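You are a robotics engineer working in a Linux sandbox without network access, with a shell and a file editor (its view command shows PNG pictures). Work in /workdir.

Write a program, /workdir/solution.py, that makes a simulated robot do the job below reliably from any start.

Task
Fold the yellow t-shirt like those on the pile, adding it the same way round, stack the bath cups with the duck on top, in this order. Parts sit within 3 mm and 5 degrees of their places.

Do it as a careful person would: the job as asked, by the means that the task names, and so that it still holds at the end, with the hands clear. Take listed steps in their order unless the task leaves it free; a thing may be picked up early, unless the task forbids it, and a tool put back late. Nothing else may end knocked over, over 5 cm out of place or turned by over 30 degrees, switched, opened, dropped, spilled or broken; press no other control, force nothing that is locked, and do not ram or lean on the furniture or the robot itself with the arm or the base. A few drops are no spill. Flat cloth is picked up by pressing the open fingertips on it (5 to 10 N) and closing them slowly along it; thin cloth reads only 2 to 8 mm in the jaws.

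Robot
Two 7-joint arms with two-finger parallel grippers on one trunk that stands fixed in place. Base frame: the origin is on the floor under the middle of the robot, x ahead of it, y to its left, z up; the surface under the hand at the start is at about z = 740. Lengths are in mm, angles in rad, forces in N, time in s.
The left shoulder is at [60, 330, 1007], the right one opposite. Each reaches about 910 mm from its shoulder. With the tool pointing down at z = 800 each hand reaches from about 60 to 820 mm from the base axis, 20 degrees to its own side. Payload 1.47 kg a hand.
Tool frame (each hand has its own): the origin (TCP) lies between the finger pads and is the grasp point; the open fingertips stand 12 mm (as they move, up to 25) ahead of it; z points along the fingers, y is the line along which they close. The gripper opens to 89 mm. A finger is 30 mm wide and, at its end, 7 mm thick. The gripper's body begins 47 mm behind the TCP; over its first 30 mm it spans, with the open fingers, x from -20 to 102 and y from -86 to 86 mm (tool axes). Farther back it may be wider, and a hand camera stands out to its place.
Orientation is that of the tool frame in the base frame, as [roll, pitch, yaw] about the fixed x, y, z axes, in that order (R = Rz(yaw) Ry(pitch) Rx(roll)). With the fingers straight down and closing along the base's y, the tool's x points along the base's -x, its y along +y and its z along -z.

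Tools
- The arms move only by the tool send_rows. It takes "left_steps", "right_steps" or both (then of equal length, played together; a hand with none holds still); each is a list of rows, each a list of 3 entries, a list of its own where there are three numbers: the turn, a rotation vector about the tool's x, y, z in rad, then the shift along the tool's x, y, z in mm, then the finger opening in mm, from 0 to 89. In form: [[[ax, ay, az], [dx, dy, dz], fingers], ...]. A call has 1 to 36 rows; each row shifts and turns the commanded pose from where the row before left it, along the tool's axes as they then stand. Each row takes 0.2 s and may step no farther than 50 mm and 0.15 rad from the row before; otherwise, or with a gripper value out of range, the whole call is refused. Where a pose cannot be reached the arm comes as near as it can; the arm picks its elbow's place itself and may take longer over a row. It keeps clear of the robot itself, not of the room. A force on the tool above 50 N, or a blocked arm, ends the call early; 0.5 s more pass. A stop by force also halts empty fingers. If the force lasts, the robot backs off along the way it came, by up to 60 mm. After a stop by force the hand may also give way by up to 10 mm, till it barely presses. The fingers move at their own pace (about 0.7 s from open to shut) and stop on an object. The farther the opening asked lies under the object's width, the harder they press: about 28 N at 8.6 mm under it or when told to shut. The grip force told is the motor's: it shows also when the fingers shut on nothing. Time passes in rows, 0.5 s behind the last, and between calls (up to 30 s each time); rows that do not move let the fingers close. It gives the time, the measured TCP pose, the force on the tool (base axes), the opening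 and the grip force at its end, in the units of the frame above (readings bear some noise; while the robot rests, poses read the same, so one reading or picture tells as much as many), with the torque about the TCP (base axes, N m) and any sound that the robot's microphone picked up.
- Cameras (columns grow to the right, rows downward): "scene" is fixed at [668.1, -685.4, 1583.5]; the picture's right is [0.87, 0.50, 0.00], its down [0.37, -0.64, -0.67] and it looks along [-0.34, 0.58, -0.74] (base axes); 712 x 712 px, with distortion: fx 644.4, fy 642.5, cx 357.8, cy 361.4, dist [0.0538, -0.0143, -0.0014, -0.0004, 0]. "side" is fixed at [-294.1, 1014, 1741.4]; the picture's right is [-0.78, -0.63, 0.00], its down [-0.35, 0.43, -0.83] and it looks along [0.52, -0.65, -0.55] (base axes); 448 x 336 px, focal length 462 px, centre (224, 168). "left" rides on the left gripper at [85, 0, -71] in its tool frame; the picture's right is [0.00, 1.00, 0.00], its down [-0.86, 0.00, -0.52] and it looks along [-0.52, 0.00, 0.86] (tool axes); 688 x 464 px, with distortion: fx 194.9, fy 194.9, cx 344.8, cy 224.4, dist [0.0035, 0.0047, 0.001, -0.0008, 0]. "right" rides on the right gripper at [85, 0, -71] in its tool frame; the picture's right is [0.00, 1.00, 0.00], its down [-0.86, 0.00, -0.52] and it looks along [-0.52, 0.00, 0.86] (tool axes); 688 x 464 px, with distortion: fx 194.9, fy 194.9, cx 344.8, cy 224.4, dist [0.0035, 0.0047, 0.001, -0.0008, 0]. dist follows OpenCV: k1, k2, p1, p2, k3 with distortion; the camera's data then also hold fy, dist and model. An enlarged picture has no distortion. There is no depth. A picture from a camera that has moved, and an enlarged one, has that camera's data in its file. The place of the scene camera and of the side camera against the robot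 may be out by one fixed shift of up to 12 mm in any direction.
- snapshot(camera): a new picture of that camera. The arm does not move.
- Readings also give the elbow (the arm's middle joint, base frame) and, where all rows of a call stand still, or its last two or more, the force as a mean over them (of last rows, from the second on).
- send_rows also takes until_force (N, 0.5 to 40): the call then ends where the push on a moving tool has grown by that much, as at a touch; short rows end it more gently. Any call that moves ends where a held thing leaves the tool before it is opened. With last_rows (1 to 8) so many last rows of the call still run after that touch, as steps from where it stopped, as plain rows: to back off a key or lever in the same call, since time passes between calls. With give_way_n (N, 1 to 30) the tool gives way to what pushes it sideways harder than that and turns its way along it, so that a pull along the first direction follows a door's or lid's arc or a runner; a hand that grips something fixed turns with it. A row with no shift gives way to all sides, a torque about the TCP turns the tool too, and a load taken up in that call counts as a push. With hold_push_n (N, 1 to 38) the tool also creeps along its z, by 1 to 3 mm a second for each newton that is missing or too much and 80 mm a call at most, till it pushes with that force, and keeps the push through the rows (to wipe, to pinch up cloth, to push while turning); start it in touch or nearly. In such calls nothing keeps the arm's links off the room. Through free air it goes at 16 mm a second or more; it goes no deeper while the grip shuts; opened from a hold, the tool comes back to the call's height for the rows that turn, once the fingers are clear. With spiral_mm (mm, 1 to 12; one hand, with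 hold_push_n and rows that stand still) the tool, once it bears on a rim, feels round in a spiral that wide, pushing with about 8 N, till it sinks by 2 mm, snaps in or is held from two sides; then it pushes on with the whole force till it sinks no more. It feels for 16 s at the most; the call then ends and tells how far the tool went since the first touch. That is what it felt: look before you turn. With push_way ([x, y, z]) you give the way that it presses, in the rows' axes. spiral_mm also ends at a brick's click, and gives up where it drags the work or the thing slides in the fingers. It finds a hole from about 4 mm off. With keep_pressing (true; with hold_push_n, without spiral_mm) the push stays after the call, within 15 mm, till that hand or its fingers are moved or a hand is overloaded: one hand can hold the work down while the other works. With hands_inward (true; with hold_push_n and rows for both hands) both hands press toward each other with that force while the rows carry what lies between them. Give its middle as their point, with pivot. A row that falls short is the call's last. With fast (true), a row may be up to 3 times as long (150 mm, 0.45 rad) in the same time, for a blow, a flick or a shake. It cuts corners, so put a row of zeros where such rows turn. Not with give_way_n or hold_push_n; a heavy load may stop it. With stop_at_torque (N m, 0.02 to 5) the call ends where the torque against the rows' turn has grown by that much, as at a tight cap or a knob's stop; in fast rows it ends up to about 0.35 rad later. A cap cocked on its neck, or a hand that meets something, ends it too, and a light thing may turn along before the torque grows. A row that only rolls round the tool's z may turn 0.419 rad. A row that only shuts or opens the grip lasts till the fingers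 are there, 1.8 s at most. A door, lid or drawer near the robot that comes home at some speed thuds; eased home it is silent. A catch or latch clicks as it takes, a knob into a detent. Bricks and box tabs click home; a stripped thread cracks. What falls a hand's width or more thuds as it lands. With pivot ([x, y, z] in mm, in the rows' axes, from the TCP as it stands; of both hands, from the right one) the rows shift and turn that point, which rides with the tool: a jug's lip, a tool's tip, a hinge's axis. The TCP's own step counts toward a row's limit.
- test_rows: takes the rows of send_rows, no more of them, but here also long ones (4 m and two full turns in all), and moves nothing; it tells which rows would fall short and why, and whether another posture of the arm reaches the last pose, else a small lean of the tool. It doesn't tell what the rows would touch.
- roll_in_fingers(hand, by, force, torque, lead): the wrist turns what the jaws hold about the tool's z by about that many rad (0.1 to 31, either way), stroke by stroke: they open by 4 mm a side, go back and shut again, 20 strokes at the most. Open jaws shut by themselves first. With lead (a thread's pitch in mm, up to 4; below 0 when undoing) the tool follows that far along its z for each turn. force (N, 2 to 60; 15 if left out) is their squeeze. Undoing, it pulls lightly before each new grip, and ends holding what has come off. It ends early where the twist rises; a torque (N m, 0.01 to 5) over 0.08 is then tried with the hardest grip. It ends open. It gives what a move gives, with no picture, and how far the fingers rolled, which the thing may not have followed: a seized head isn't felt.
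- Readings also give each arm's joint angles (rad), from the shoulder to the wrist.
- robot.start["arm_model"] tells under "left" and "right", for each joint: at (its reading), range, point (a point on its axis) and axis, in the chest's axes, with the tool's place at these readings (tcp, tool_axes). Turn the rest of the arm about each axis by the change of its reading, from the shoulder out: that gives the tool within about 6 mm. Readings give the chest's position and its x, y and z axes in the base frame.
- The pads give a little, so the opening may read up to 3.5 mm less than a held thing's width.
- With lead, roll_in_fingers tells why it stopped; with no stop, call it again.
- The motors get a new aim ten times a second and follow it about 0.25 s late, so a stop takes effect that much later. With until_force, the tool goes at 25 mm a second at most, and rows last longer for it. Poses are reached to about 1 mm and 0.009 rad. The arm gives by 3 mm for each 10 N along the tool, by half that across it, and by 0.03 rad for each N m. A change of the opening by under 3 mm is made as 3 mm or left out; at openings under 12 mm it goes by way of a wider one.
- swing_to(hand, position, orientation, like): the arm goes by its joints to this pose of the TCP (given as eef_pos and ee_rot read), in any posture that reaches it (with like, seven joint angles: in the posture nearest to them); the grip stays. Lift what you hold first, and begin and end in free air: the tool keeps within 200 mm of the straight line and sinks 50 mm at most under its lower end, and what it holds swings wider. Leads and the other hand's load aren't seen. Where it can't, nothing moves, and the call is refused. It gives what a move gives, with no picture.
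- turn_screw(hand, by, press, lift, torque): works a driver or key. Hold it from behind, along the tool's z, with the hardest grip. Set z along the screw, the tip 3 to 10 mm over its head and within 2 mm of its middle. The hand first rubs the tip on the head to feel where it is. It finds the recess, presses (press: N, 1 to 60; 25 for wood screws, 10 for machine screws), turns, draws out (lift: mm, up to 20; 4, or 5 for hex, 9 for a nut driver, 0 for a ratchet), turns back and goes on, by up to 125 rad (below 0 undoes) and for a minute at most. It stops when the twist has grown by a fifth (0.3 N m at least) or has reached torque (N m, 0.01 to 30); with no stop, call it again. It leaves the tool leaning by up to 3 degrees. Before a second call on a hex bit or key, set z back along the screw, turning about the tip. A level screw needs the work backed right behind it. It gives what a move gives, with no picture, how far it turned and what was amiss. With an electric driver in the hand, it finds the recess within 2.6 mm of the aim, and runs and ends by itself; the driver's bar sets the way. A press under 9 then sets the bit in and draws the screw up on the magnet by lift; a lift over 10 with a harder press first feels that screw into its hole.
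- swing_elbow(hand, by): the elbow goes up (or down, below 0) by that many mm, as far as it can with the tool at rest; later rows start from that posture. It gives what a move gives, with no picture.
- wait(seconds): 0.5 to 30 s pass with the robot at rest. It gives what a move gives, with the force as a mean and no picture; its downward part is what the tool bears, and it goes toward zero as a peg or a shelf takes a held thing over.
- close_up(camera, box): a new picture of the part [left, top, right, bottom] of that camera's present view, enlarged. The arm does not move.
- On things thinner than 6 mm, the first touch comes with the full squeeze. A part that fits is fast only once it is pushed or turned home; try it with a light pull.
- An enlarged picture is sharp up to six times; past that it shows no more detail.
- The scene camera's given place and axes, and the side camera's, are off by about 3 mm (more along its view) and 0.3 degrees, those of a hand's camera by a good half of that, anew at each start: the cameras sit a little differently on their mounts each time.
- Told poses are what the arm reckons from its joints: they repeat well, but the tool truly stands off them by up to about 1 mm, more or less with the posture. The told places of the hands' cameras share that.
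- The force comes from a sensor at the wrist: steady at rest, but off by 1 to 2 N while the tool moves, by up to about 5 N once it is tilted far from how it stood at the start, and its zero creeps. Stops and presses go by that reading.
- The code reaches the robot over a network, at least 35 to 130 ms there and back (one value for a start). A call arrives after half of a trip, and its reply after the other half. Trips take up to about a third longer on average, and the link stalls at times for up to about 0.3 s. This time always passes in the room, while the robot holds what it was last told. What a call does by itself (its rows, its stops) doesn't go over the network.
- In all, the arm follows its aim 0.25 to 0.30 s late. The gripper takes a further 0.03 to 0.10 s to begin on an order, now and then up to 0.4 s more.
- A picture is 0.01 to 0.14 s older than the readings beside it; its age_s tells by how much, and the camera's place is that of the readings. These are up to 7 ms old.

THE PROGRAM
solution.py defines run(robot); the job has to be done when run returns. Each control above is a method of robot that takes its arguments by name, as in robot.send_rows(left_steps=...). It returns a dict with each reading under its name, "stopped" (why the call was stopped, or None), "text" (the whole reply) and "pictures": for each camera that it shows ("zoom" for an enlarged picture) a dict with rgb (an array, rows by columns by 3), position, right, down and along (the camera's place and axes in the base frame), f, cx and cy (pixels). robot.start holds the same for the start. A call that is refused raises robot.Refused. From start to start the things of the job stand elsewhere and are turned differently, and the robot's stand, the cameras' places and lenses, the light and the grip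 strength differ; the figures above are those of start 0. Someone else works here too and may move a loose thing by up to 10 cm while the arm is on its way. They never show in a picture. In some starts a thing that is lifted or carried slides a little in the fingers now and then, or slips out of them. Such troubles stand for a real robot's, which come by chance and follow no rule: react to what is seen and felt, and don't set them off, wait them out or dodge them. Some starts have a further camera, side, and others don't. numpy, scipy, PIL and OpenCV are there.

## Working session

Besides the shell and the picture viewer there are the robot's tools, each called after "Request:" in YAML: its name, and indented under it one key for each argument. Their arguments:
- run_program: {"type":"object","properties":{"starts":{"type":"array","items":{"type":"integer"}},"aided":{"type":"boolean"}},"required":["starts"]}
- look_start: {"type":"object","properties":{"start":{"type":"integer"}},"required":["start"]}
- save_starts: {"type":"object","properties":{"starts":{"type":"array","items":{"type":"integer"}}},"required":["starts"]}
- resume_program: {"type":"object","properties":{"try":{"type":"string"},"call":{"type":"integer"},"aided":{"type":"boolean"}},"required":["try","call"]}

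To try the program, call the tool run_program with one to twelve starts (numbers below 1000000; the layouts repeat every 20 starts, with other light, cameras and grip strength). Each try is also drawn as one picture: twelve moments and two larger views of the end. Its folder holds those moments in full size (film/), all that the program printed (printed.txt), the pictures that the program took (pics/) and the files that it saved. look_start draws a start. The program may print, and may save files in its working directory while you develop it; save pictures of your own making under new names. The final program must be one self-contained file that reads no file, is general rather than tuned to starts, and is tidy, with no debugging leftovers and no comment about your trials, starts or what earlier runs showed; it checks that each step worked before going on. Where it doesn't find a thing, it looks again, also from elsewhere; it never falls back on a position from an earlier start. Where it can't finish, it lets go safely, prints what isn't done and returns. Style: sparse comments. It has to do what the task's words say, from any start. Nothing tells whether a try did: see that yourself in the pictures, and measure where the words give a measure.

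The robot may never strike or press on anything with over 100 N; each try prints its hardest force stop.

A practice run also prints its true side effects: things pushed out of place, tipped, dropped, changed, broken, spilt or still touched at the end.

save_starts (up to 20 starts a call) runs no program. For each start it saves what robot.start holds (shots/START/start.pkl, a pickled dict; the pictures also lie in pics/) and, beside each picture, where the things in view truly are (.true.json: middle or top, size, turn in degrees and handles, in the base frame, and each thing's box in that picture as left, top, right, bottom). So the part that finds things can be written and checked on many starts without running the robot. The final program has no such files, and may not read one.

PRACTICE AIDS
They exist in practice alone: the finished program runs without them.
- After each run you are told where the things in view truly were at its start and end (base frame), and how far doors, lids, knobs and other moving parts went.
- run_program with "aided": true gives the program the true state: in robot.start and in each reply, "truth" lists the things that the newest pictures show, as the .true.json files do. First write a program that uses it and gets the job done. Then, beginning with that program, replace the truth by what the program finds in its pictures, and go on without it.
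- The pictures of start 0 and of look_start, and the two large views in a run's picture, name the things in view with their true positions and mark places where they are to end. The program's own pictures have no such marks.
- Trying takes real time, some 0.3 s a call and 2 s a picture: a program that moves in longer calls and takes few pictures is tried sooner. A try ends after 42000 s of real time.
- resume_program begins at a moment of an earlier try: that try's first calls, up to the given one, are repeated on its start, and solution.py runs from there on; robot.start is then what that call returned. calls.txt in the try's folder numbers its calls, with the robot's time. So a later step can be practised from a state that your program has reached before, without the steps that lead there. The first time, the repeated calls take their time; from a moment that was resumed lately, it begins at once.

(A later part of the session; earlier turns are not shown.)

```bash
cd /workdir; wc -l src/*.py; cat mk.sh; cat src/base.py src/arms.py
```

```text
  136 src/arms.py
   89 src/base.py
   86 src/dbg.py
   16 src/e.py
   18 src/e_spread.py
  241 src/see.py
  213 src/shirt.py
  219 src/toys.py
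  107 src/toysee.py
   75 src/x.py
 1200 total
#!/bin/bash
# mk.sh part... -> solution.py
cd /workdir; : > solution.py
for p in "$@"; do cat src/$p.py >> solution.py; done
python3 -m py_compile solution.py
import math

import cv2
import numpy as np
from scipy import ndimage
from scipy.spatial.transform import Rotation

HANDS = ("left", "right")
TABLE = 740.0
TIP = 25.0
SHOULDER = {"left": np.array([60.0, 330.0]), "right": np.array([60.0, -330.0])}
UP = np.array([0.0, 0.0, 1.0])


class Trouble(Exception):
    """A step did not work."""


def unit(v):
    v = np.asarray(v, float)
    return v / max(np.linalg.norm(v), 1e-9)


def at(xy, z):
    return np.array([xy[0], xy[1], z], float)


def heading(a):
    return np.array([math.cos(a), math.sin(a)])


def bearing(v):
    return math.atan2(v[1], v[0])


def wrap(a, period=2 * math.pi):
    return (a + period / 2) % period - period / 2


def turn(v):
    return Rotation.from_rotvec(v).as_matrix()


def rotvec(R):
    return Rotation.from_matrix(R).as_rotvec()


def frame(yaw, lean):
    """Fingers down and turned by yaw, then leaning toward the vector lean by its length."""
    return turn([lean[1], -lean[0], 0]) @ turn(UP * yaw) @ np.diag([-1.0, 1.0, -1.0])


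def pose(point, yaw, lean=(0, 0), gap=None):
    """Fingertip point, yaw, lean and opening as one vector; nan keeps the present value."""
    return np.array([*point, yaw, *lean, gap], float)


class View:
    """A picture with its camera."""

    def __init__(self, pic):
        self.rgb = np.asarray(pic["rgb"])
        self.origin = np.array(pic["position"], float)
        self.axes = np.array([unit(pic[k]) for k in ("right", "down", "along")])
        self.K = np.array([[pic["f"], 0, pic["cx"]], [0, pic.get("fy", pic["f"]), pic["cy"]], [0, 0, 1.0]])
        self.dist = np.array(pic.get("dist", np.zeros(5)), float)

    def pixels(self, points):
        c = (np.asarray(points, float) - self.origin) @ self.axes.T
        z = np.maximum(c[..., 2], 1e-3)
        x, y = np.clip(c[..., 0] / z, -3, 3), np.clip(c[..., 1] / z, -3, 3)
        k1, k2, p1, p2, k3 = self.dist
        r2 = x * x + y * y
        g = 1 + r2 * (k1 + r2 * (k2 + r2 * k3))
        u = x * g + 2 * p1 * x * y + p2 * (r2 + 2 * x * x)
        v = y * g + p1 * (r2 + 2 * y * y) + 2 * p2 * x * y
        return np.stack([self.K[0, 0] * u + self.K[0, 2], self.K[1, 1] * v + self.K[1, 2]], -1)

    def rays(self, pixels):
        n = cv2.undistortPoints(np.asarray(pixels, float).reshape(-1, 1, 2), self.K, self.dist)[:, 0]
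        return np.c_[n, np.ones(len(n))] @ self.axes

    def on_level(self, pixels, z):
        d = self.rays(pixels)
        return self.origin + d * ((z - self.origin[2]) / d[:, 2:])

    def sample(self, points, image=None):
        uv = self.pixels(points).astype(np.float32)
        return cv2.remap(self.rgb if image is None else image, uv[..., 0], uv[..., 1], cv2.INTER_LINEAR)


KEEP = np.nan


def to(point=(KEEP,) * 3, yaw=KEEP, lean=(KEEP, KEEP), gap=KEEP):
    return pose(point, yaw, lean, gap)


def outward(hand, xy):
    return bearing(np.asarray(xy[:2]) - SHOULDER[hand])


def comfortable(hand, xy):
    """The yaw at the middle of the wrist's range."""
    return outward(hand, xy) + math.pi


def easy_yaw(hand, xy, yaw, period=math.pi):
    middle = comfortable(hand, xy)
    return middle + wrap(yaw - middle, period)


def within_reach(hand, s, way=None):
    """The pose, leaning outward just as far as the arm needs to get there."""
    s = s.copy()
    shoulder = at(SHOULDER[hand], 1007)
    for _ in range(130):
        axis = frame(s[3], s[4:6])[:, 2]
        d = s[:3] - 272 * axis - shoulder
        along = d @ axis
        if math.hypot(along, np.linalg.norm(d - along * axis) - 76) < 637:
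            break
        s[4:6] += 0.01 * (heading(outward(hand, s)) if way is None else way)
    return s


class Arms:
    """Keeps the latest readings and turns poses into rows."""

    def __init__(self, robot):
        self.robot = robot
        self.state = dict(robot.start)
        self.mounts = {h: self.mount(h) for h in HANDS}
        self.jaws = {h: 0.0 if self.state[h + "_grasp_force"] > 5 else min(89.0, self.opening(h)) for h in HANDS}

    def note(self, reply):
        self.state.update(reply)
        return reply

    def rot(self, hand):
        return Rotation.from_euler("xyz", self.state[hand + "_ee_rot"]).as_matrix()

    def tip(self, hand):
        return np.array(self.state[hand + "_eef_pos"], float) + TIP * self.rot(hand)[:, 2]

    def force(self, hand):
        return np.array(self.state[hand + "_wrist_force"], float)

    def opening(self, hand):
        return float(self.state[hand + "_opening"])

    def pose(self, hand):
        R = self.rot(hand)
        lean = unit(R[:2, 2]) * math.acos(np.clip(-R[2, 2], -1, 1))
        yaw = bearing(-(turn([-lean[1], lean[0], 0]) @ R)[:, 0])
        wrist = self.state[hand + "_joint angles"][6] * (1 if hand == "left" else -1)
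        near = outward(hand, self.tip(hand)) + math.pi + wrist
        return pose(self.tip(hand), near + wrap(yaw - near), lean, self.jaws[hand])

    def rows(self, hand, track):
        p, R = np.array(self.state[hand + "_eef_pos"], float), self.rot(hand)
        rows = []
        for s in track:
            S = frame(s[3], s[4:6])
            q = s[:3] - TIP * S[:, 2]
            rows.append([rotvec(R.T @ S).tolist(), (R.T @ (q - p)).tolist(), float(np.clip(s[6], 0, 89))])
            p, R = q, S
        return rows

    def move(self, *legs, speed=45.0, spin=0.14, **options):
        """Each leg maps hands to poses, and may give its own speed (mm a row) or least number of rows."""
        hands = [h for h in HANDS if any(h in leg for leg in legs)]
        now = {h: self.pose(h) for h in hands}
        tracks = {h: [] for h in hands}
        for leg in legs:
            goal = {h: within_reach(h, np.where(np.isnan(leg[h]), now[h], leg[h])) if h in leg else now[h] for h in hands}
            step = {h: goal[h] - now[h] for h in hands}
            count = leg.get("rows", 1)
            for d in step.values():
                angle = math.hypot(d[3], np.linalg.norm(d[4:6])) + 0.3 * min(abs(d[3]), np.linalg.norm(d[4:6]))
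                far = np.linalg.norm(d[:3]) + TIP * np.linalg.norm(d[4:6])
                count = max(count, math.ceil(far / leg.get("speed", speed)), math.ceil(angle / spin))
            for h in hands:
                tracks[h] += [now[h] + step[h] * (i + 1) / count for i in range(count)]
                now[h] = tracks[h][-1]
        rows = {h + "_steps": self.rows(h, tracks[h]) for h in hands}
        self.jaws.update({h: now[h][6] for h in hands})
        for i in range(0, len(tracks[hands[0]]), 36):
            reply = self.note(self.robot.send_rows(**{k: r[i:i + 36] for k, r in rows.items()}, **options))
            self.arrived = all(np.linalg.norm(self.tip(h) - tracks[h][i:i + 36][-1][:3]) < 8 for h in hands)
            if reply["stopped"] or not self.arrived:
                break
        return reply

    def go(self, hand, *poses, **options):
        return self.move(*({hand: p} for p in poses), **options)

    def grip(self, gap, *hands, rows=1, **options):
        self.jaws.update({h: gap for h in hands})
        steps = {h + "_steps": [[[0, 0, 0], [0, 0, 0], gap]] * rows for h in hands}
        return self.note(self.robot.send_rows(**steps, **options))

    def wait(self, seconds):
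        return self.note(self.robot.wait(seconds=seconds))

    def mount(self, hand):
        view = View(self.state["pictures"].get(hand) or self.robot.snapshot(camera=hand)["pictures"][hand])
        R = self.rot(hand)
        return view, (view.origin - self.tip(hand)) @ R, view.axes @ R

    def look(self, hand, points=None):
        """A picture from a hand's camera, enlarged to the given points."""
        if points is None:
            return View(self.note(self.robot.snapshot(camera=hand))["pictures"][hand])
        view, origin, axes = self.mounts[hand]
        view.origin, view.axes = self.tip(hand) + self.rot(hand) @ origin, axes @ self.rot(hand).T
        px = np.clip(view.pixels(points), 0, np.array(view.rgb.shape[1::-1]) - 1)
        box = [int(v) for v in (*px.min(0), *px.max(0))]
        if min(box[2] - box[0], box[3] - box[1]) < 24:
            return self.look(hand)
        return View(self.note(self.robot.close_up(camera=hand, box=box))["pictures"]["zoom"])


def square(middle, half, z):
    return np.array([at(np.add(middle, np.multiply(half, (i, j))), z) for i in (-1, 1) for j in (-1, 1)])
```

```bash
cd /workdir; cat src/see.py
```

```text
class Plan:
    """A picture spread on a level, with x along the columns and y along the rows."""

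    def __init__(self, view, low, high, z, step):
        self.low, self.step = np.array(low, float), step
        xs, ys = np.arange(low[0], high[0], step), np.arange(low[1], high[1], step)
        self.grid = np.stack(np.broadcast_arrays(xs[None], ys[:, None], z), -1)
        rgb = cv2.GaussianBlur(view.sample(self.grid).astype(np.float32), (0, 0), 0.6)
        self.r, self.g, self.b = np.moveaxis(rgb, -1, 0)

    def yellow(self):
        return (self.b < 0.6 * self.g) & (self.g > 0.68 * self.r) & (self.g < 1.05 * self.r) & (self.g > 25)

    def pink(self):
        return (self.r * self.b > 1.03 * self.g ** 2) & (self.r > 1.2 * self.g) & (self.r < 1.8 * self.g)

    def blue(self):
        return (self.b > 1.15 * self.r) & (self.b > 40)

    def points(self, mask):
        return self.grid[mask][:, :2]

    def outline(self, mask):
        lines, _ = cv2.findContours(mask.astype(np.uint8), cv2.RETR_EXTERNAL, cv2.CHAIN_APPROX_NONE)
        return self.low + self.step * max(lines, key=len)[:, 0].astype(float)

    def patch(self, colour):
        core = largest(ndimage.binary_opening(colour, iterations=2))
        return ndimage.binary_dilation(core, iterations=4, mask=colour)

    def hull(self, mask):
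        filled = np.zeros(mask.shape, np.uint8)
        if mask.any():
            cv2.fillConvexPoly(filled, cv2.convexHull(cv2.findNonZero(mask.astype(np.uint8))), 1)
        return filled > 0


def largest(mask):
    labels, count = ndimage.label(mask)
    if not count:
        return mask
    return labels == 1 + np.argmax(np.bincount(labels.ravel())[1:])


class Frame:
    """Garment axes: u across, v from the collar to the hem."""

    def __init__(self, origin, v):
        self.origin, self.v = np.array(origin, float), unit(v)
        self.u = np.array([self.v[1], -self.v[0]])

    def __call__(self, u, v):
        return self.origin + np.multiply.outer(u, self.u) + np.multiply.outer(v, self.v)

    def local(self, points):
        return (np.asarray(points)[..., :2] - self.origin) @ np.array([self.u, self.v]).T


HALF = np.array([(0, 15), (39, 0), (50, 14), (106, 40), (204, 98), (161, 161), (126, 146), (120, 341)], float)
PATTERN = np.vstack([HALF, HALF[:0:-1] * (-1, 1)])
CORNERS = {"hem": (HALF[7], unit((1, 1))), "sleeve": (HALF[4], unit((1, -0.15)))}
CENTRE = 180.0
FOLDED = np.array([163.0, 178.0])
PILE_TOP = TABLE + 60


def beyond(polygon, normal, offset):
    """The part of a polygon that lies past a line."""
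    d = polygon @ normal - offset
    out = []
    for i in range(len(d)):
        if (d[i - 1] > 0) != (d[i] > 0):
            out.append(polygon[i] + (polygon[i - 1] - polygon[i]) * d[i] / (d[i] - d[i - 1]))
        if d[i] > 0:
            out.append(polygon[i])
    return np.array(out).reshape(-1, 2)


def mirrored(points, normal, offset):
    return points - 2 * np.multiply.outer(points @ normal - offset, normal)


class Lie:
    """The pattern placed on the table and folded once: centre, turn, and the fold's bearing and distance."""

    def __init__(self, p):
        self.p = np.array(p, float)
        self.frame = Frame(self.p[:2] - CENTRE * heading(p[2]), heading(p[2]))
        self.normal = heading(p[3])
        self.offset = self.p[:2] @ self.normal + p[4]

    def parts(self):
        whole = self.frame(*PATTERN.T)
        flap = mirrored(beyond(whole, self.normal, self.offset), self.normal, self.offset)
        return beyond(whole, -self.normal, -self.offset), flap


class Cloth:
    """The yellow shirt as seen from above."""

    def __init__(self, view, z=TABLE + 6):
        plan = self.plan = Plan(view, (270, -760), (800, -110), z, 2.0)
        cloth, blue, blueness = plan.patch(plan.yellow()), plan.blue(), plan.b * plan.g / (plan.r + 1) ** 2
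        mat = np.median(blueness[blue]) if blue.any() else 1.7
        self.motif = ndimage.binary_opening(blue & (blueness > 1.25 * mat)) & plan.hull(cloth)
        self.mask = ndimage.binary_fill_holes(largest(cloth | ndimage.binary_dilation(self.motif, iterations=2)))
        self.motif &= self.mask
        self.area = self.mask.sum() * 4.0
        if self.area < 4000:
            raise Trouble("the yellow shirt is not in view")
        self.edge = self.plan.outline(self.mask)
        self.middle = self.plan.points(self.mask).mean(0)
        self.shows_print = self.motif.sum() * 4.0 > 300

    def fullness(self, points, radius=30):
        """How much of a disc round each point is cloth."""
        k = int(radius / self.plan.step)
        disc = cv2.getStructuringElement(cv2.MORPH_ELLIPSE, (2 * k + 1,) * 2).astype(np.float32)
        share = cv2.filter2D(self.mask.astype(np.float32), -1, disc / disc.sum(), borderType=cv2.BORDER_CONSTANT)
        at_px = np.rint((np.atleast_2d(points) - self.plan.low) / self.plan.step).astype(int)
        return share[at_px[:, 1], at_px[:, 0]]

    def inward(self, point, radius=35):
        inside = self.plan.points(self.mask)
        return unit(inside[np.linalg.norm(inside - point, axis=1) < radius].mean(0) - point)

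    def extreme(self, way, near=None, radius=40):
        edge = self.edge if near is None else self.edge[np.linalg.norm(self.edge - near, axis=1) < radius]
        if not len(edge):
            return None
        reach = edge @ way
        rim = edge[reach > reach.max() - 2.5]
        return rim[np.argmin(np.linalg.norm(rim - np.median(rim, 0), axis=1))]

    def match(self, lie):
        drawn = np.zeros(self.mask.shape, np.uint8)
        for part in lie.parts():
            if len(part) > 2:
                cv2.fillPoly(drawn, [np.rint((part - self.plan.low) / self.plan.step * 8).astype(np.int32)], 1, shift=3)
        common = np.count_nonzero(drawn & self.mask)
        return common / (np.count_nonzero(drawn) + self.area / 4 - common)

    def polish(self, p, free):
        p, best = np.array(p, float), self.match(Lie(p))
        moves = np.diag([1, 1, 0.006, 0.006, 1])[:free]
        if free == 5:
            moves = np.vstack([moves, [*heading(p[3]), 0, 0, -1]])
        for size in (12, 6, 3, 1.5):
            for _ in range(8):
                before = best
                for move in np.vstack([moves, -moves]) * size:
                    score = self.match(Lie(p + move))
                    if score > best:
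                        p, best = p + move, score
                if best == before:
                    break
        return best, Lie(p)

    def flat_fit(self):
        tries = [[*self.middle, a, 0, 999] for a in np.arange(0, 2 * math.pi, 0.15)]
        return self.polish(max(tries, key=lambda p: self.match(Lie(p))), 3)

    def folded_fit(self):
        """Tries each long straight edge as the fold."""
        hull = cv2.approxPolyDP(cv2.convexHull(self.edge.astype(np.float32)), 6, True)[:, 0].astype(float)
        sides = sorted(zip(hull, np.roll(hull, 1, 0)), key=lambda s: -np.linalg.norm(s[0] - s[1]))[:5]
        step, half = 8.0, 30
        inside, tries = self.plan.points(self.mask), []
        for a, b in sides:
            normal = unit([b[1] - a[1], a[0] - b[0]])
            normal *= np.sign(normal @ (a - self.middle))
            both = np.vstack([inside, mirrored(inside, normal, a @ normal)])
            low = both.min(0) - 15 * step
            cells = np.rint((both - low) / step).astype(int)
            field = np.zeros(np.maximum(cells.max(0)[::-1] + 16, 2 * half + 2), np.float32)
            field[cells[:, 1], cells[:, 0]] = 1
            for angle in np.arange(0, 2 * math.pi, 0.1):
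                stamp = np.zeros((2 * half + 1,) * 2, np.float32)
                shape = Lie([0, 0, angle, 0, 999]).frame(*PATTERN.T)
                cv2.fillPoly(stamp, [np.rint((shape / step + half) * 8).astype(np.int32)], 1, shift=3)
                centre = low + step * (np.array(cv2.minMaxLoc(cv2.matchTemplate(field, stamp, cv2.TM_CCORR))[3]) + half)
                if (a - centre) @ normal < 0:
                    centre, angle = mirrored(centre, normal, a @ normal), bearing(mirrored(heading(angle), normal, 0))
                tries.append([*centre, angle, bearing(normal), (a - centre) @ normal])
        chosen = []
        for p in sorted(tries, key=lambda p: -self.match(Lie(p))):
            if len(chosen) < 6 and all(abs(wrap(p[2] - q[2])) + abs(wrap(p[3] - q[3])) > 0.35 for q in chosen):
                chosen.append(p)
        return max((self.polish(p, 5) for p in chosen), key=lambda fit: fit[0])

    def fit(self):
        flat, folded = self.flat_fit(), self.folded_fit()
        return flat if flat[0] > folded[0] - 0.02 else folded

    def corner(self, lie, name, side):
        """Where to pinch that corner and the shirt's u axis there; None if it does not lie free."""
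        uv, way = (a * (side, 1) for a in CORNERS[name])
        guess, axes = lie.frame(*uv), np.array([lie.frame.u, lie.frame.v])
        past = guess @ lie.normal - lie.offset
        if past > 30:
            guess, axes = mirrored(guess, lie.normal, lie.offset), mirrored(axes, lie.normal, 0)
        other = lie.parts()[0 if past > 0 else 1].astype(np.float32)
        if abs(past) > 35 and len(other) > 2 and cv2.pointPolygonTest(other, tuple(guess - 12 * way @ axes), False) > 0:
            return None
        found = self.extreme(way @ axes, guess, 45)
        if found is None or self.fullness(found)[0] > 0.43:
            return None
        return found - 15 * way @ axes, axes[0]


class Pile:
    """The top shirt of the pile: its middle, the way its collar points and its corners."""

    def __init__(self, view):
        plan = Plan(view, (290, -420), (860, 160), PILE_TOP, 1.5)
        mask = plan.hull(plan.patch(plan.pink()))
        motif = largest(plan.blue() & ndimage.binary_erosion(mask, iterations=3))
        if not 0.7 < mask.sum() * 2.25 / FOLDED.prod() < 1.1 or motif.sum() < 100:
            raise Trouble("the pile is not in view")
        edge = plan.outline(mask)
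        rough = bearing(plan.points(mask).mean(0) - plan.points(motif).mean(0))

        def spans(a):
            local = Frame((0, 0), -heading(a)).local(edge)
            return np.percentile(local, 3, axis=0), np.percentile(local, 97, axis=0)

        self.angle = min(rough + np.arange(-0.5, 0.5, 0.01), key=lambda a: np.ptp(spans(a), axis=0).prod())
        self.middle = Frame((0, 0), -heading(self.angle))(*np.mean(spans(self.angle), 0))
        self.frame = Frame(self.middle, -heading(self.angle))

    def gap(self, points):
        """How far points lie outside the pile."""
        return np.linalg.norm(np.maximum(abs(self.frame.local(points)) - FOLDED / 2 - 6, 0), axis=-1)

    def solid(self):
        """Points round the pile as it is with one more shirt on it."""
        rim = np.array([(u, v) for u in np.linspace(-1, 1, 9) for v in np.linspace(-1, 1, 9) if max(abs(u), abs(v)) == 1])
        return np.vstack([np.c_[self.frame(*(rim * (FOLDED / 2 + wider)).T), np.full(len(rim), z)]
                          for wider, z in ((12, TABLE + 10), (12, TABLE + 45), (10, PILE_TOP + 15), (0, PILE_TOP + 35))])
```

```bash
cd /workdir; cat src/shirt.py; cat src/dbg.py; cat src/e.py; cat src/e_spread.py
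```

```text
MAT = np.array([525.0, -435.0])
REST = {"left": (360, -60, 950), "right": (570, -435, 1080)}
SIDE_FOLD = 78.0


class Folder:
    """Spreads the shirt, folds it and puts it on the pile."""

    def __init__(self, arms):
        self.arms = arms
        self.pile = None
        self.random = np.random.default_rng(1)

    def withdraw(self):
        A = self.arms
        up = {h: to(at(A.tip(h), max(A.tip(h)[2], 860))) for h in HANDS}
        A.move(up, {"left": to(REST["left"], comfortable("left", REST["left"]), (0, 0), 40),
                    "right": to(REST["right"], math.pi, (0, 0), 89)})

    def survey(self, z=TABLE + 6):
        self.withdraw()
        return Cloth(self.arms.look("right", square(MAT, (240, 300), TABLE)), z)

    def inspect(self, xy, half, z):
        """A picture from straight above a place."""
        self.arms.go("right", to(at(np.add(xy, (-45, 0)), z + 250), math.pi, (0, 0), 89))
        return self.arms.look("right", square(xy, half, z))

    def find_pile(self):
        self.withdraw()
        for place in (None, (600, -150), (520, -40)):
            try:
                if place:
                    self.arms.move({"left": to((300, 200, 980)), "right": to(at(place, 1120))})
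                self.pile = Pile(self.arms.look("right"))
                return
            except Trouble:
                continue
        raise Trouble("the pile was not found")

    def free_y(self, x0, x1, margin):
        """How far to the left a hand may go between two x, clear of the pile."""
        y = -225.0
        while self.pile.gap(np.array([(x, y) for x in np.linspace(x0, x1, 12)])).min() < margin:
            y -= 5
        return y

    def left_reaches(self, xy):
        return np.linalg.norm(xy - SHOULDER["left"]) < 835 and self.pile.gap(xy) > 45 and xy[0] > 305

    def aim(self, hand, xy, across, gap=30):
        """The pose in which that hand pinches at xy, closing along across as far as its reach allows."""
        yaw = easy_yaw(hand, xy, bearing(across) - math.pi / 2)
        lean = within_reach(hand, to(at(xy, TABLE + 20), yaw, (0, 0), gap))[4:6]
        if np.linalg.norm(lean) > 0.1:
            yaw = comfortable(hand, xy) + np.clip(yaw - comfortable(hand, xy), -0.4, 0.4)
            xy = xy - heading(yaw) * min(9, 30 * np.linalg.norm(lean))
            lean = within_reach(hand, to(at(xy, TABLE + 20), yaw, (0, 0), gap), -heading(yaw))[4:6]
        return to(at(xy, TABLE), yaw, lean, gap)

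    def pinch(self, aims, force=4.5):
        A = self.arms
        lifted = lambda dz: {h: p + np.r_[0, 0, dz, np.zeros(4)] for h, p in aims.items()}
        A.move(lifted(115), lifted(30))
        if not A.arrived:
            raise Trouble("a hand does not get to the cloth")
        for hand, p in aims.items():
            for _ in range(2):
                A.go(hand, lifted(-8)[hand], until_force=force)
                if A.tip(hand)[2] < p[2] + 14:
                    break
        A.grip(0, *aims)
        self.check_hold(*aims)

    def check_hold(self, *hands):
        if any(self.arms.opening(h) < 0.9 for h in hands):
            raise Trouble("the cloth is not in the fingers")

    def carry(self, *legs, **options):
        A = self.arms
        reply = A.move(*legs, **options)
        self.check_hold(*(h for h in HANDS if h in legs[0]))
        if not options and (reply["stopped"] or not A.arrived):
            raise Trouble("the cloth could not be carried: %s" % (reply["stopped"] or "out of reach"))

    def let_go(self):
        """Lowers whatever is still held to the mat and opens both hands."""
        A = self.arms
        held = [h for h in HANDS if A.jaws[h] < 1 and A.opening(h) > 0.9]
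        if len(held) == 1 and A.tip(held[0])[2] > 830:
            xy = MAT if held == ["right"] else np.array([450, -330])
            other = HANDS[held == ["left"]]
            A.move({other: to(REST[other] if other == "left" else (560, -620, 1080), lean=(0, 0))})
            A.go(held[0], to(at(xy, A.tip(held[0])[2])), to(at(xy, 800)))
        if any(A.jaws[h] < 24 for h in HANDS):
            A.grip(30, *HANDS)

    def drape(self, xy, across):
        """Hangs the shirt from one place and draws it out along the mat."""
        self.pinch({"right": self.aim("right", xy, across, 38)})
        start = np.array([440, min(-255, self.free_y(400, 480, 75))])
        end = start + (55, -425)
        self.carry({"right": to(at(xy, 900))}, {"right": to(at(start + (20, -60), 1190), math.pi / 2 + math.pi)},
                   {"right": to(at(start, 1165))}, {"right": to(at(end, 765))})

    def far_end(self):
        A = self.arms
        out = heading(outward("left", (400, -230)))
        A.go("left", to((400, -230, 920), bearing(-out), 0.5 * out, 40))
        cloth = Cloth(A.look("left", square((470, -370), (170, 190), TABLE)), TABLE + 10)
        held = A.tip("right")[:2]
        way = unit(cloth.edge[np.argmax(np.linalg.norm(cloth.edge - held, axis=1))] - held)
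        end = cloth.extreme(way)
        return end + 15 * cloth.inward(end), np.linalg.norm(end - held)

    def lay(self, start, end, heights, w):
        """Draws the hanging shirt over the table's edge and down on the mat."""
        legs = []
        for t, zl, zr in heights:
            left, right = ((1 - t) * np.array(a) + t * np.array(b) for a, b in zip(start, end))
            along = unit(right - left)
            legs.append({"left": to(at(left, zl), np.clip(bearing(-along), *(comfortable("left", left) + np.array([-0.3, 0.3]))), (0, 0)),
                         "right": to(at(left + along * math.sqrt(w * w - (zr - zl) ** 2), zr), lean=(0, 0))})
        self.carry(*legs)
        self.arms.grip(26, *HANDS)

    def raise_both(self, y, w, z):
        A = self.arms
        left, right = A.pose("left"), A.pose("right")
        yaw = right[3] + wrap(math.pi / 2 - bearing(left - right))
        yaw += 2 * math.pi * round((3.3 - yaw) / (2 * math.pi))
        self.carry({"left": to(at(left, 850)), "right": to(at(right, 850))},
                   {"left": to((390, y, z), comfortable("left", (390, y)), (0, 0)), "right": to((400, y - w, z), yaw, (0, 0))})

    def stretch_and_lay(self):
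        A = self.arms
        self.raise_both(-230, min(310, np.linalg.norm(A.tip("left") - A.tip("right"))), 1110)
        self.carry({"right": to((400, -670, 1110))}, until_force=2.5)
        w = np.linalg.norm(A.tip("left") - A.tip("right")) - 6
        y = self.free_y(480, 570, 60)
        end = np.array([565, y])
        self.lay([(295, y - 45), (300, y - 45 - w)], [end, end + w * heading(-1.42)],
                 [(0, 1030, 1030), (0, 965, 965), (0.45, 820, 820), (1, 755, 755)], w)

    def side_lay(self, hem, sleeve):
        """Hangs the shirt from one side's hem corner and sleeve, so that it comes down flat."""
        self.pinch({"left": self.aim("left", *hem), "right": self.aim("right", *sleeve)})
        corner, v = np.array([560, self.free_y(470, 560, 58)]), heading(math.radians(107))
        F = Frame(corner - Frame((0, 0), v)(*HALF[7]), v)
        y, w = corner[1] - 100, 243
        self.raise_both(y + 30, w - 8, 1150)
        self.lay([(285, y), (285, y - w)], [F(111, 332), F(191, 100)],
                 [(0, 1110, 1150), (0, 1065, 1105), (0.43, 885, 925), (0.86, 775, 792), (1, 751, 750)], w)

    def funnel(self, xy, across):
        """Works from any place on the shirt to two far corners, and lays it down between them."""
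        for _ in range(3):
            self.drape(xy, across)
            xy, length = self.far_end()
            if length > 368 and self.left_reaches(xy):
                self.pinch({"left": self.aim("left", xy, heading(outward("left", xy) + math.pi / 2), 38)})
                return self.stretch_and_lay()
            self.arms.grip(30, "right")
            self.arms.move({"left": to(REST["left"], lean=(0, 0)), "right": to(self.arms.tip("right") + 100 * UP)})
            across = xy - self.arms.tip("right")[:2]
            if length < 150:
                return

    def loose_end(self, cloth):
        cloth = Cloth(self.inspect(cloth.middle, (200, 240), TABLE), TABLE + 10) if cloth.area < 45000 else cloth
        ends = [cloth.extreme(heading(a)) for a in np.arange(0, 2 * math.pi, 0.2)]
        ends = np.array([p for p in ends if p[0] > 304 and self.pile.gap(p) > 40] or [cloth.extreme(heading(0))])
        worth = np.linalg.norm(ends - cloth.middle, axis=1) / 900 - cloth.fullness(ends)
        end = ends[np.argmax(worth + self.random.uniform(0, 0.05, len(ends)))]
        inward = cloth.inward(end)
        return end + 16 * inward, inward

    def spread(self):
        """Returns once the shirt lies flat and face down within reach of both hands."""
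        relaid = 0
        for _ in range(14):
            try:
                cloth = self.survey()
                score, lie = cloth.fit()
                hems, sleeves = ({s: cloth.corner(lie, name, s) if score > 0.85 else None for s in (1, -1)} for name in CORNERS)
                sides = [s for s in (1, -1) if hems[s] and sleeves[s] and self.left_reaches(hems[s][0]) and sleeves[s][0][0] > 304]
                near = [s for s in (1, -1) if sleeves[s] and sleeves[-s] and self.left_reaches(sleeves[s][0])]
                trace("spread", score, lie.p, cloth.shows_print, hems, sleeves, sides)
                if len(sides) == 2 and not cloth.shows_print and self.is_flat(cloth, score, lie, hems, sleeves, relaid):
                    return lie.frame, hems, sleeves
                if sides:
                    s = sides[-1 if cloth.shows_print else 0]
                    relaid += len(sides) == 2 and not cloth.shows_print
                    self.side_lay(hems[s], sleeves[s])
                elif near:
                    s = max(near, key=lambda s: sleeves[s][0][1])
                    self.pinch({"left": self.aim("left", *sleeves[s]), "right": self.aim("right", *sleeves[-s])})
                    self.stretch_and_lay()
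                else:
                    free = [c for c in sleeves.values() if c and c[0][0] > 304]
                    self.funnel(*(free[0] if free else self.loose_end(cloth)))
            except Trouble as trouble:
                trace("trouble", trouble)
                self.let_go()
        raise Trouble("the shirt could not be spread")

    def is_flat(self, cloth, score, lie, hems, sleeves, tries):
        off = max(np.linalg.norm(found[s][0] - lie.frame(*(uv - 15 * way) * (s, 1)))
                  for found, (uv, way) in zip((hems, sleeves), CORNERS.values()) for s in (1, -1))
        trace("flat", off)
        return lie.p[4] > 500 and score > 0.92 - 0.01 * tries and off < 22 + 6 * tries and abs(wrap(lie.p[2] - 1.85)) < 0.4


import time
np.set_printoptions(precision=1, suppress=True, linewidth=200)
T0 = time.time()


def log(*a):
    with open("log.txt", "a") as f:
        print(*a, file=f)


def tell(A, tag="", hands=HANDS):
    s = A.state
    out = f"[{time.time()-T0:.0f}|{s['t']:.1f}] {tag}"
    for h in hands:
        p = A.pose(h)
        out += f" {h[0].upper()}{p[:3].round().astype(int)} y{p[3]:.2f} l{np.linalg.norm(p[4:6]):.2f} o{A.opening(h):.1f} f{A.force(h)}"
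    if s.get("stopped"):
        text = str(s["stopped"])
        out += " touch" if "as much as was asked;" in text else " STOP " + text[:260]
    log(out)


def joints(A):
    log("   q", *[np.round(A.state[h + "_joint angles"], 2).tolist() for h in HANDS])


def shirt_truth(A):
    for t in A.state.get("truth", []):
        if t["name"].startswith("yellow"):
            return t


def tell_shirt(A):
    t = shirt_truth(A)
    if t:
        log("   shirt", np.array(t["own_corners"]).astype(int).tolist(), "neck", t["neck"], "open", t["lies_open"], "top", t["top_z"])


def note_all():
    plain = Arms.note
    def note(self, reply):
        r = plain(self, reply)
        odd = [f"{k}: {v}" for k, v in reply.items() if "short" in k or "sound" in k or "heard" in k]
        if odd:
            log("   !", str(odd)[:300])
        return r
    Arms.note = note
    plain_move = Arms.move
    def move(self, *legs, **o):
        r = plain_move(self, *legs, **o)
        if not self.arrived and not o.get("until_force"):
            tell(self, "NOT ARRIVED")
            log("     ", [l for l in r["text"].split("\n") if not l.startswith(("left_", "right_", "chest", "t:"))])
        return r
    Arms.move = move


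note_all()


def short(x):
    if isinstance(x, dict):
        return {k: short(v) for k, v in x.items()}
    if isinstance(x, (list, tuple)):
        return [short(v) for v in x]
    if isinstance(x, np.ndarray):
        return [short(v) for v in x.tolist()]
    if isinstance(x, (float, np.floating)):
        return round(float(x), 2) if abs(x) < 10 else int(round(x))
    return x


def trace(*a):
    log("  #", *short(a))


def spy(cls, *names):
    for name in names:
        def wrapped(self, *a, _f=getattr(cls, name), _n=name, **k):
            try:
                return _f(self, *a, **k)
            finally:
                tell(self.arms, _n)
        setattr(cls, name, wrapped)


def run(robot):
    A = Arms(robot)
    A.note(robot.swing_to(hand="right", position=[570, -435, 1105], orientation=[math.pi, 0, 0], like=[-1.3, 0.57, 1.55, 1.72, -0.58, 1.44, 0.34]))
    f = Folder(A)
    f.find_pile()
    trace("pile", f.pile.middle, math.degrees(f.pile.angle))
    p = Pile(f.inspect(f.pile.middle, 140, PILE_TOP)) if A.go("left", to((380, 200, 980))) else None
    trace("pile top", p.middle, math.degrees(p.angle))
    A.go("right", to((500, -400, 1050)))
    try:
        Stacker(A, p).build()
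    except Trouble as t:
        print(t)
    A.go("left", to(at(A.tip("left"), 1030)), to((400, 250, 1030)))


spy(Folder, "pinch", "drape", "far_end", "raise_both", "lay", "survey")


def run(robot):
    A = Arms(robot)
    q = list(A.state["right_joint angles"])
    try:
        A.note(robot.swing_to(hand="right", position=[570, -435, 1105], orientation=[math.pi, 0, 0], like=[-1.3, 0.57, 1.55, 1.72, -0.58, 1.44, 0.34]))
    except robot.Refused as e:
        log("refused", e)
    tell(A, "swung"); joints(A)
    f = Folder(A)
    f.find_pile()
    trace("pile", f.pile.middle, math.degrees(f.pile.angle))
    f.spread()
    joints(A)
```

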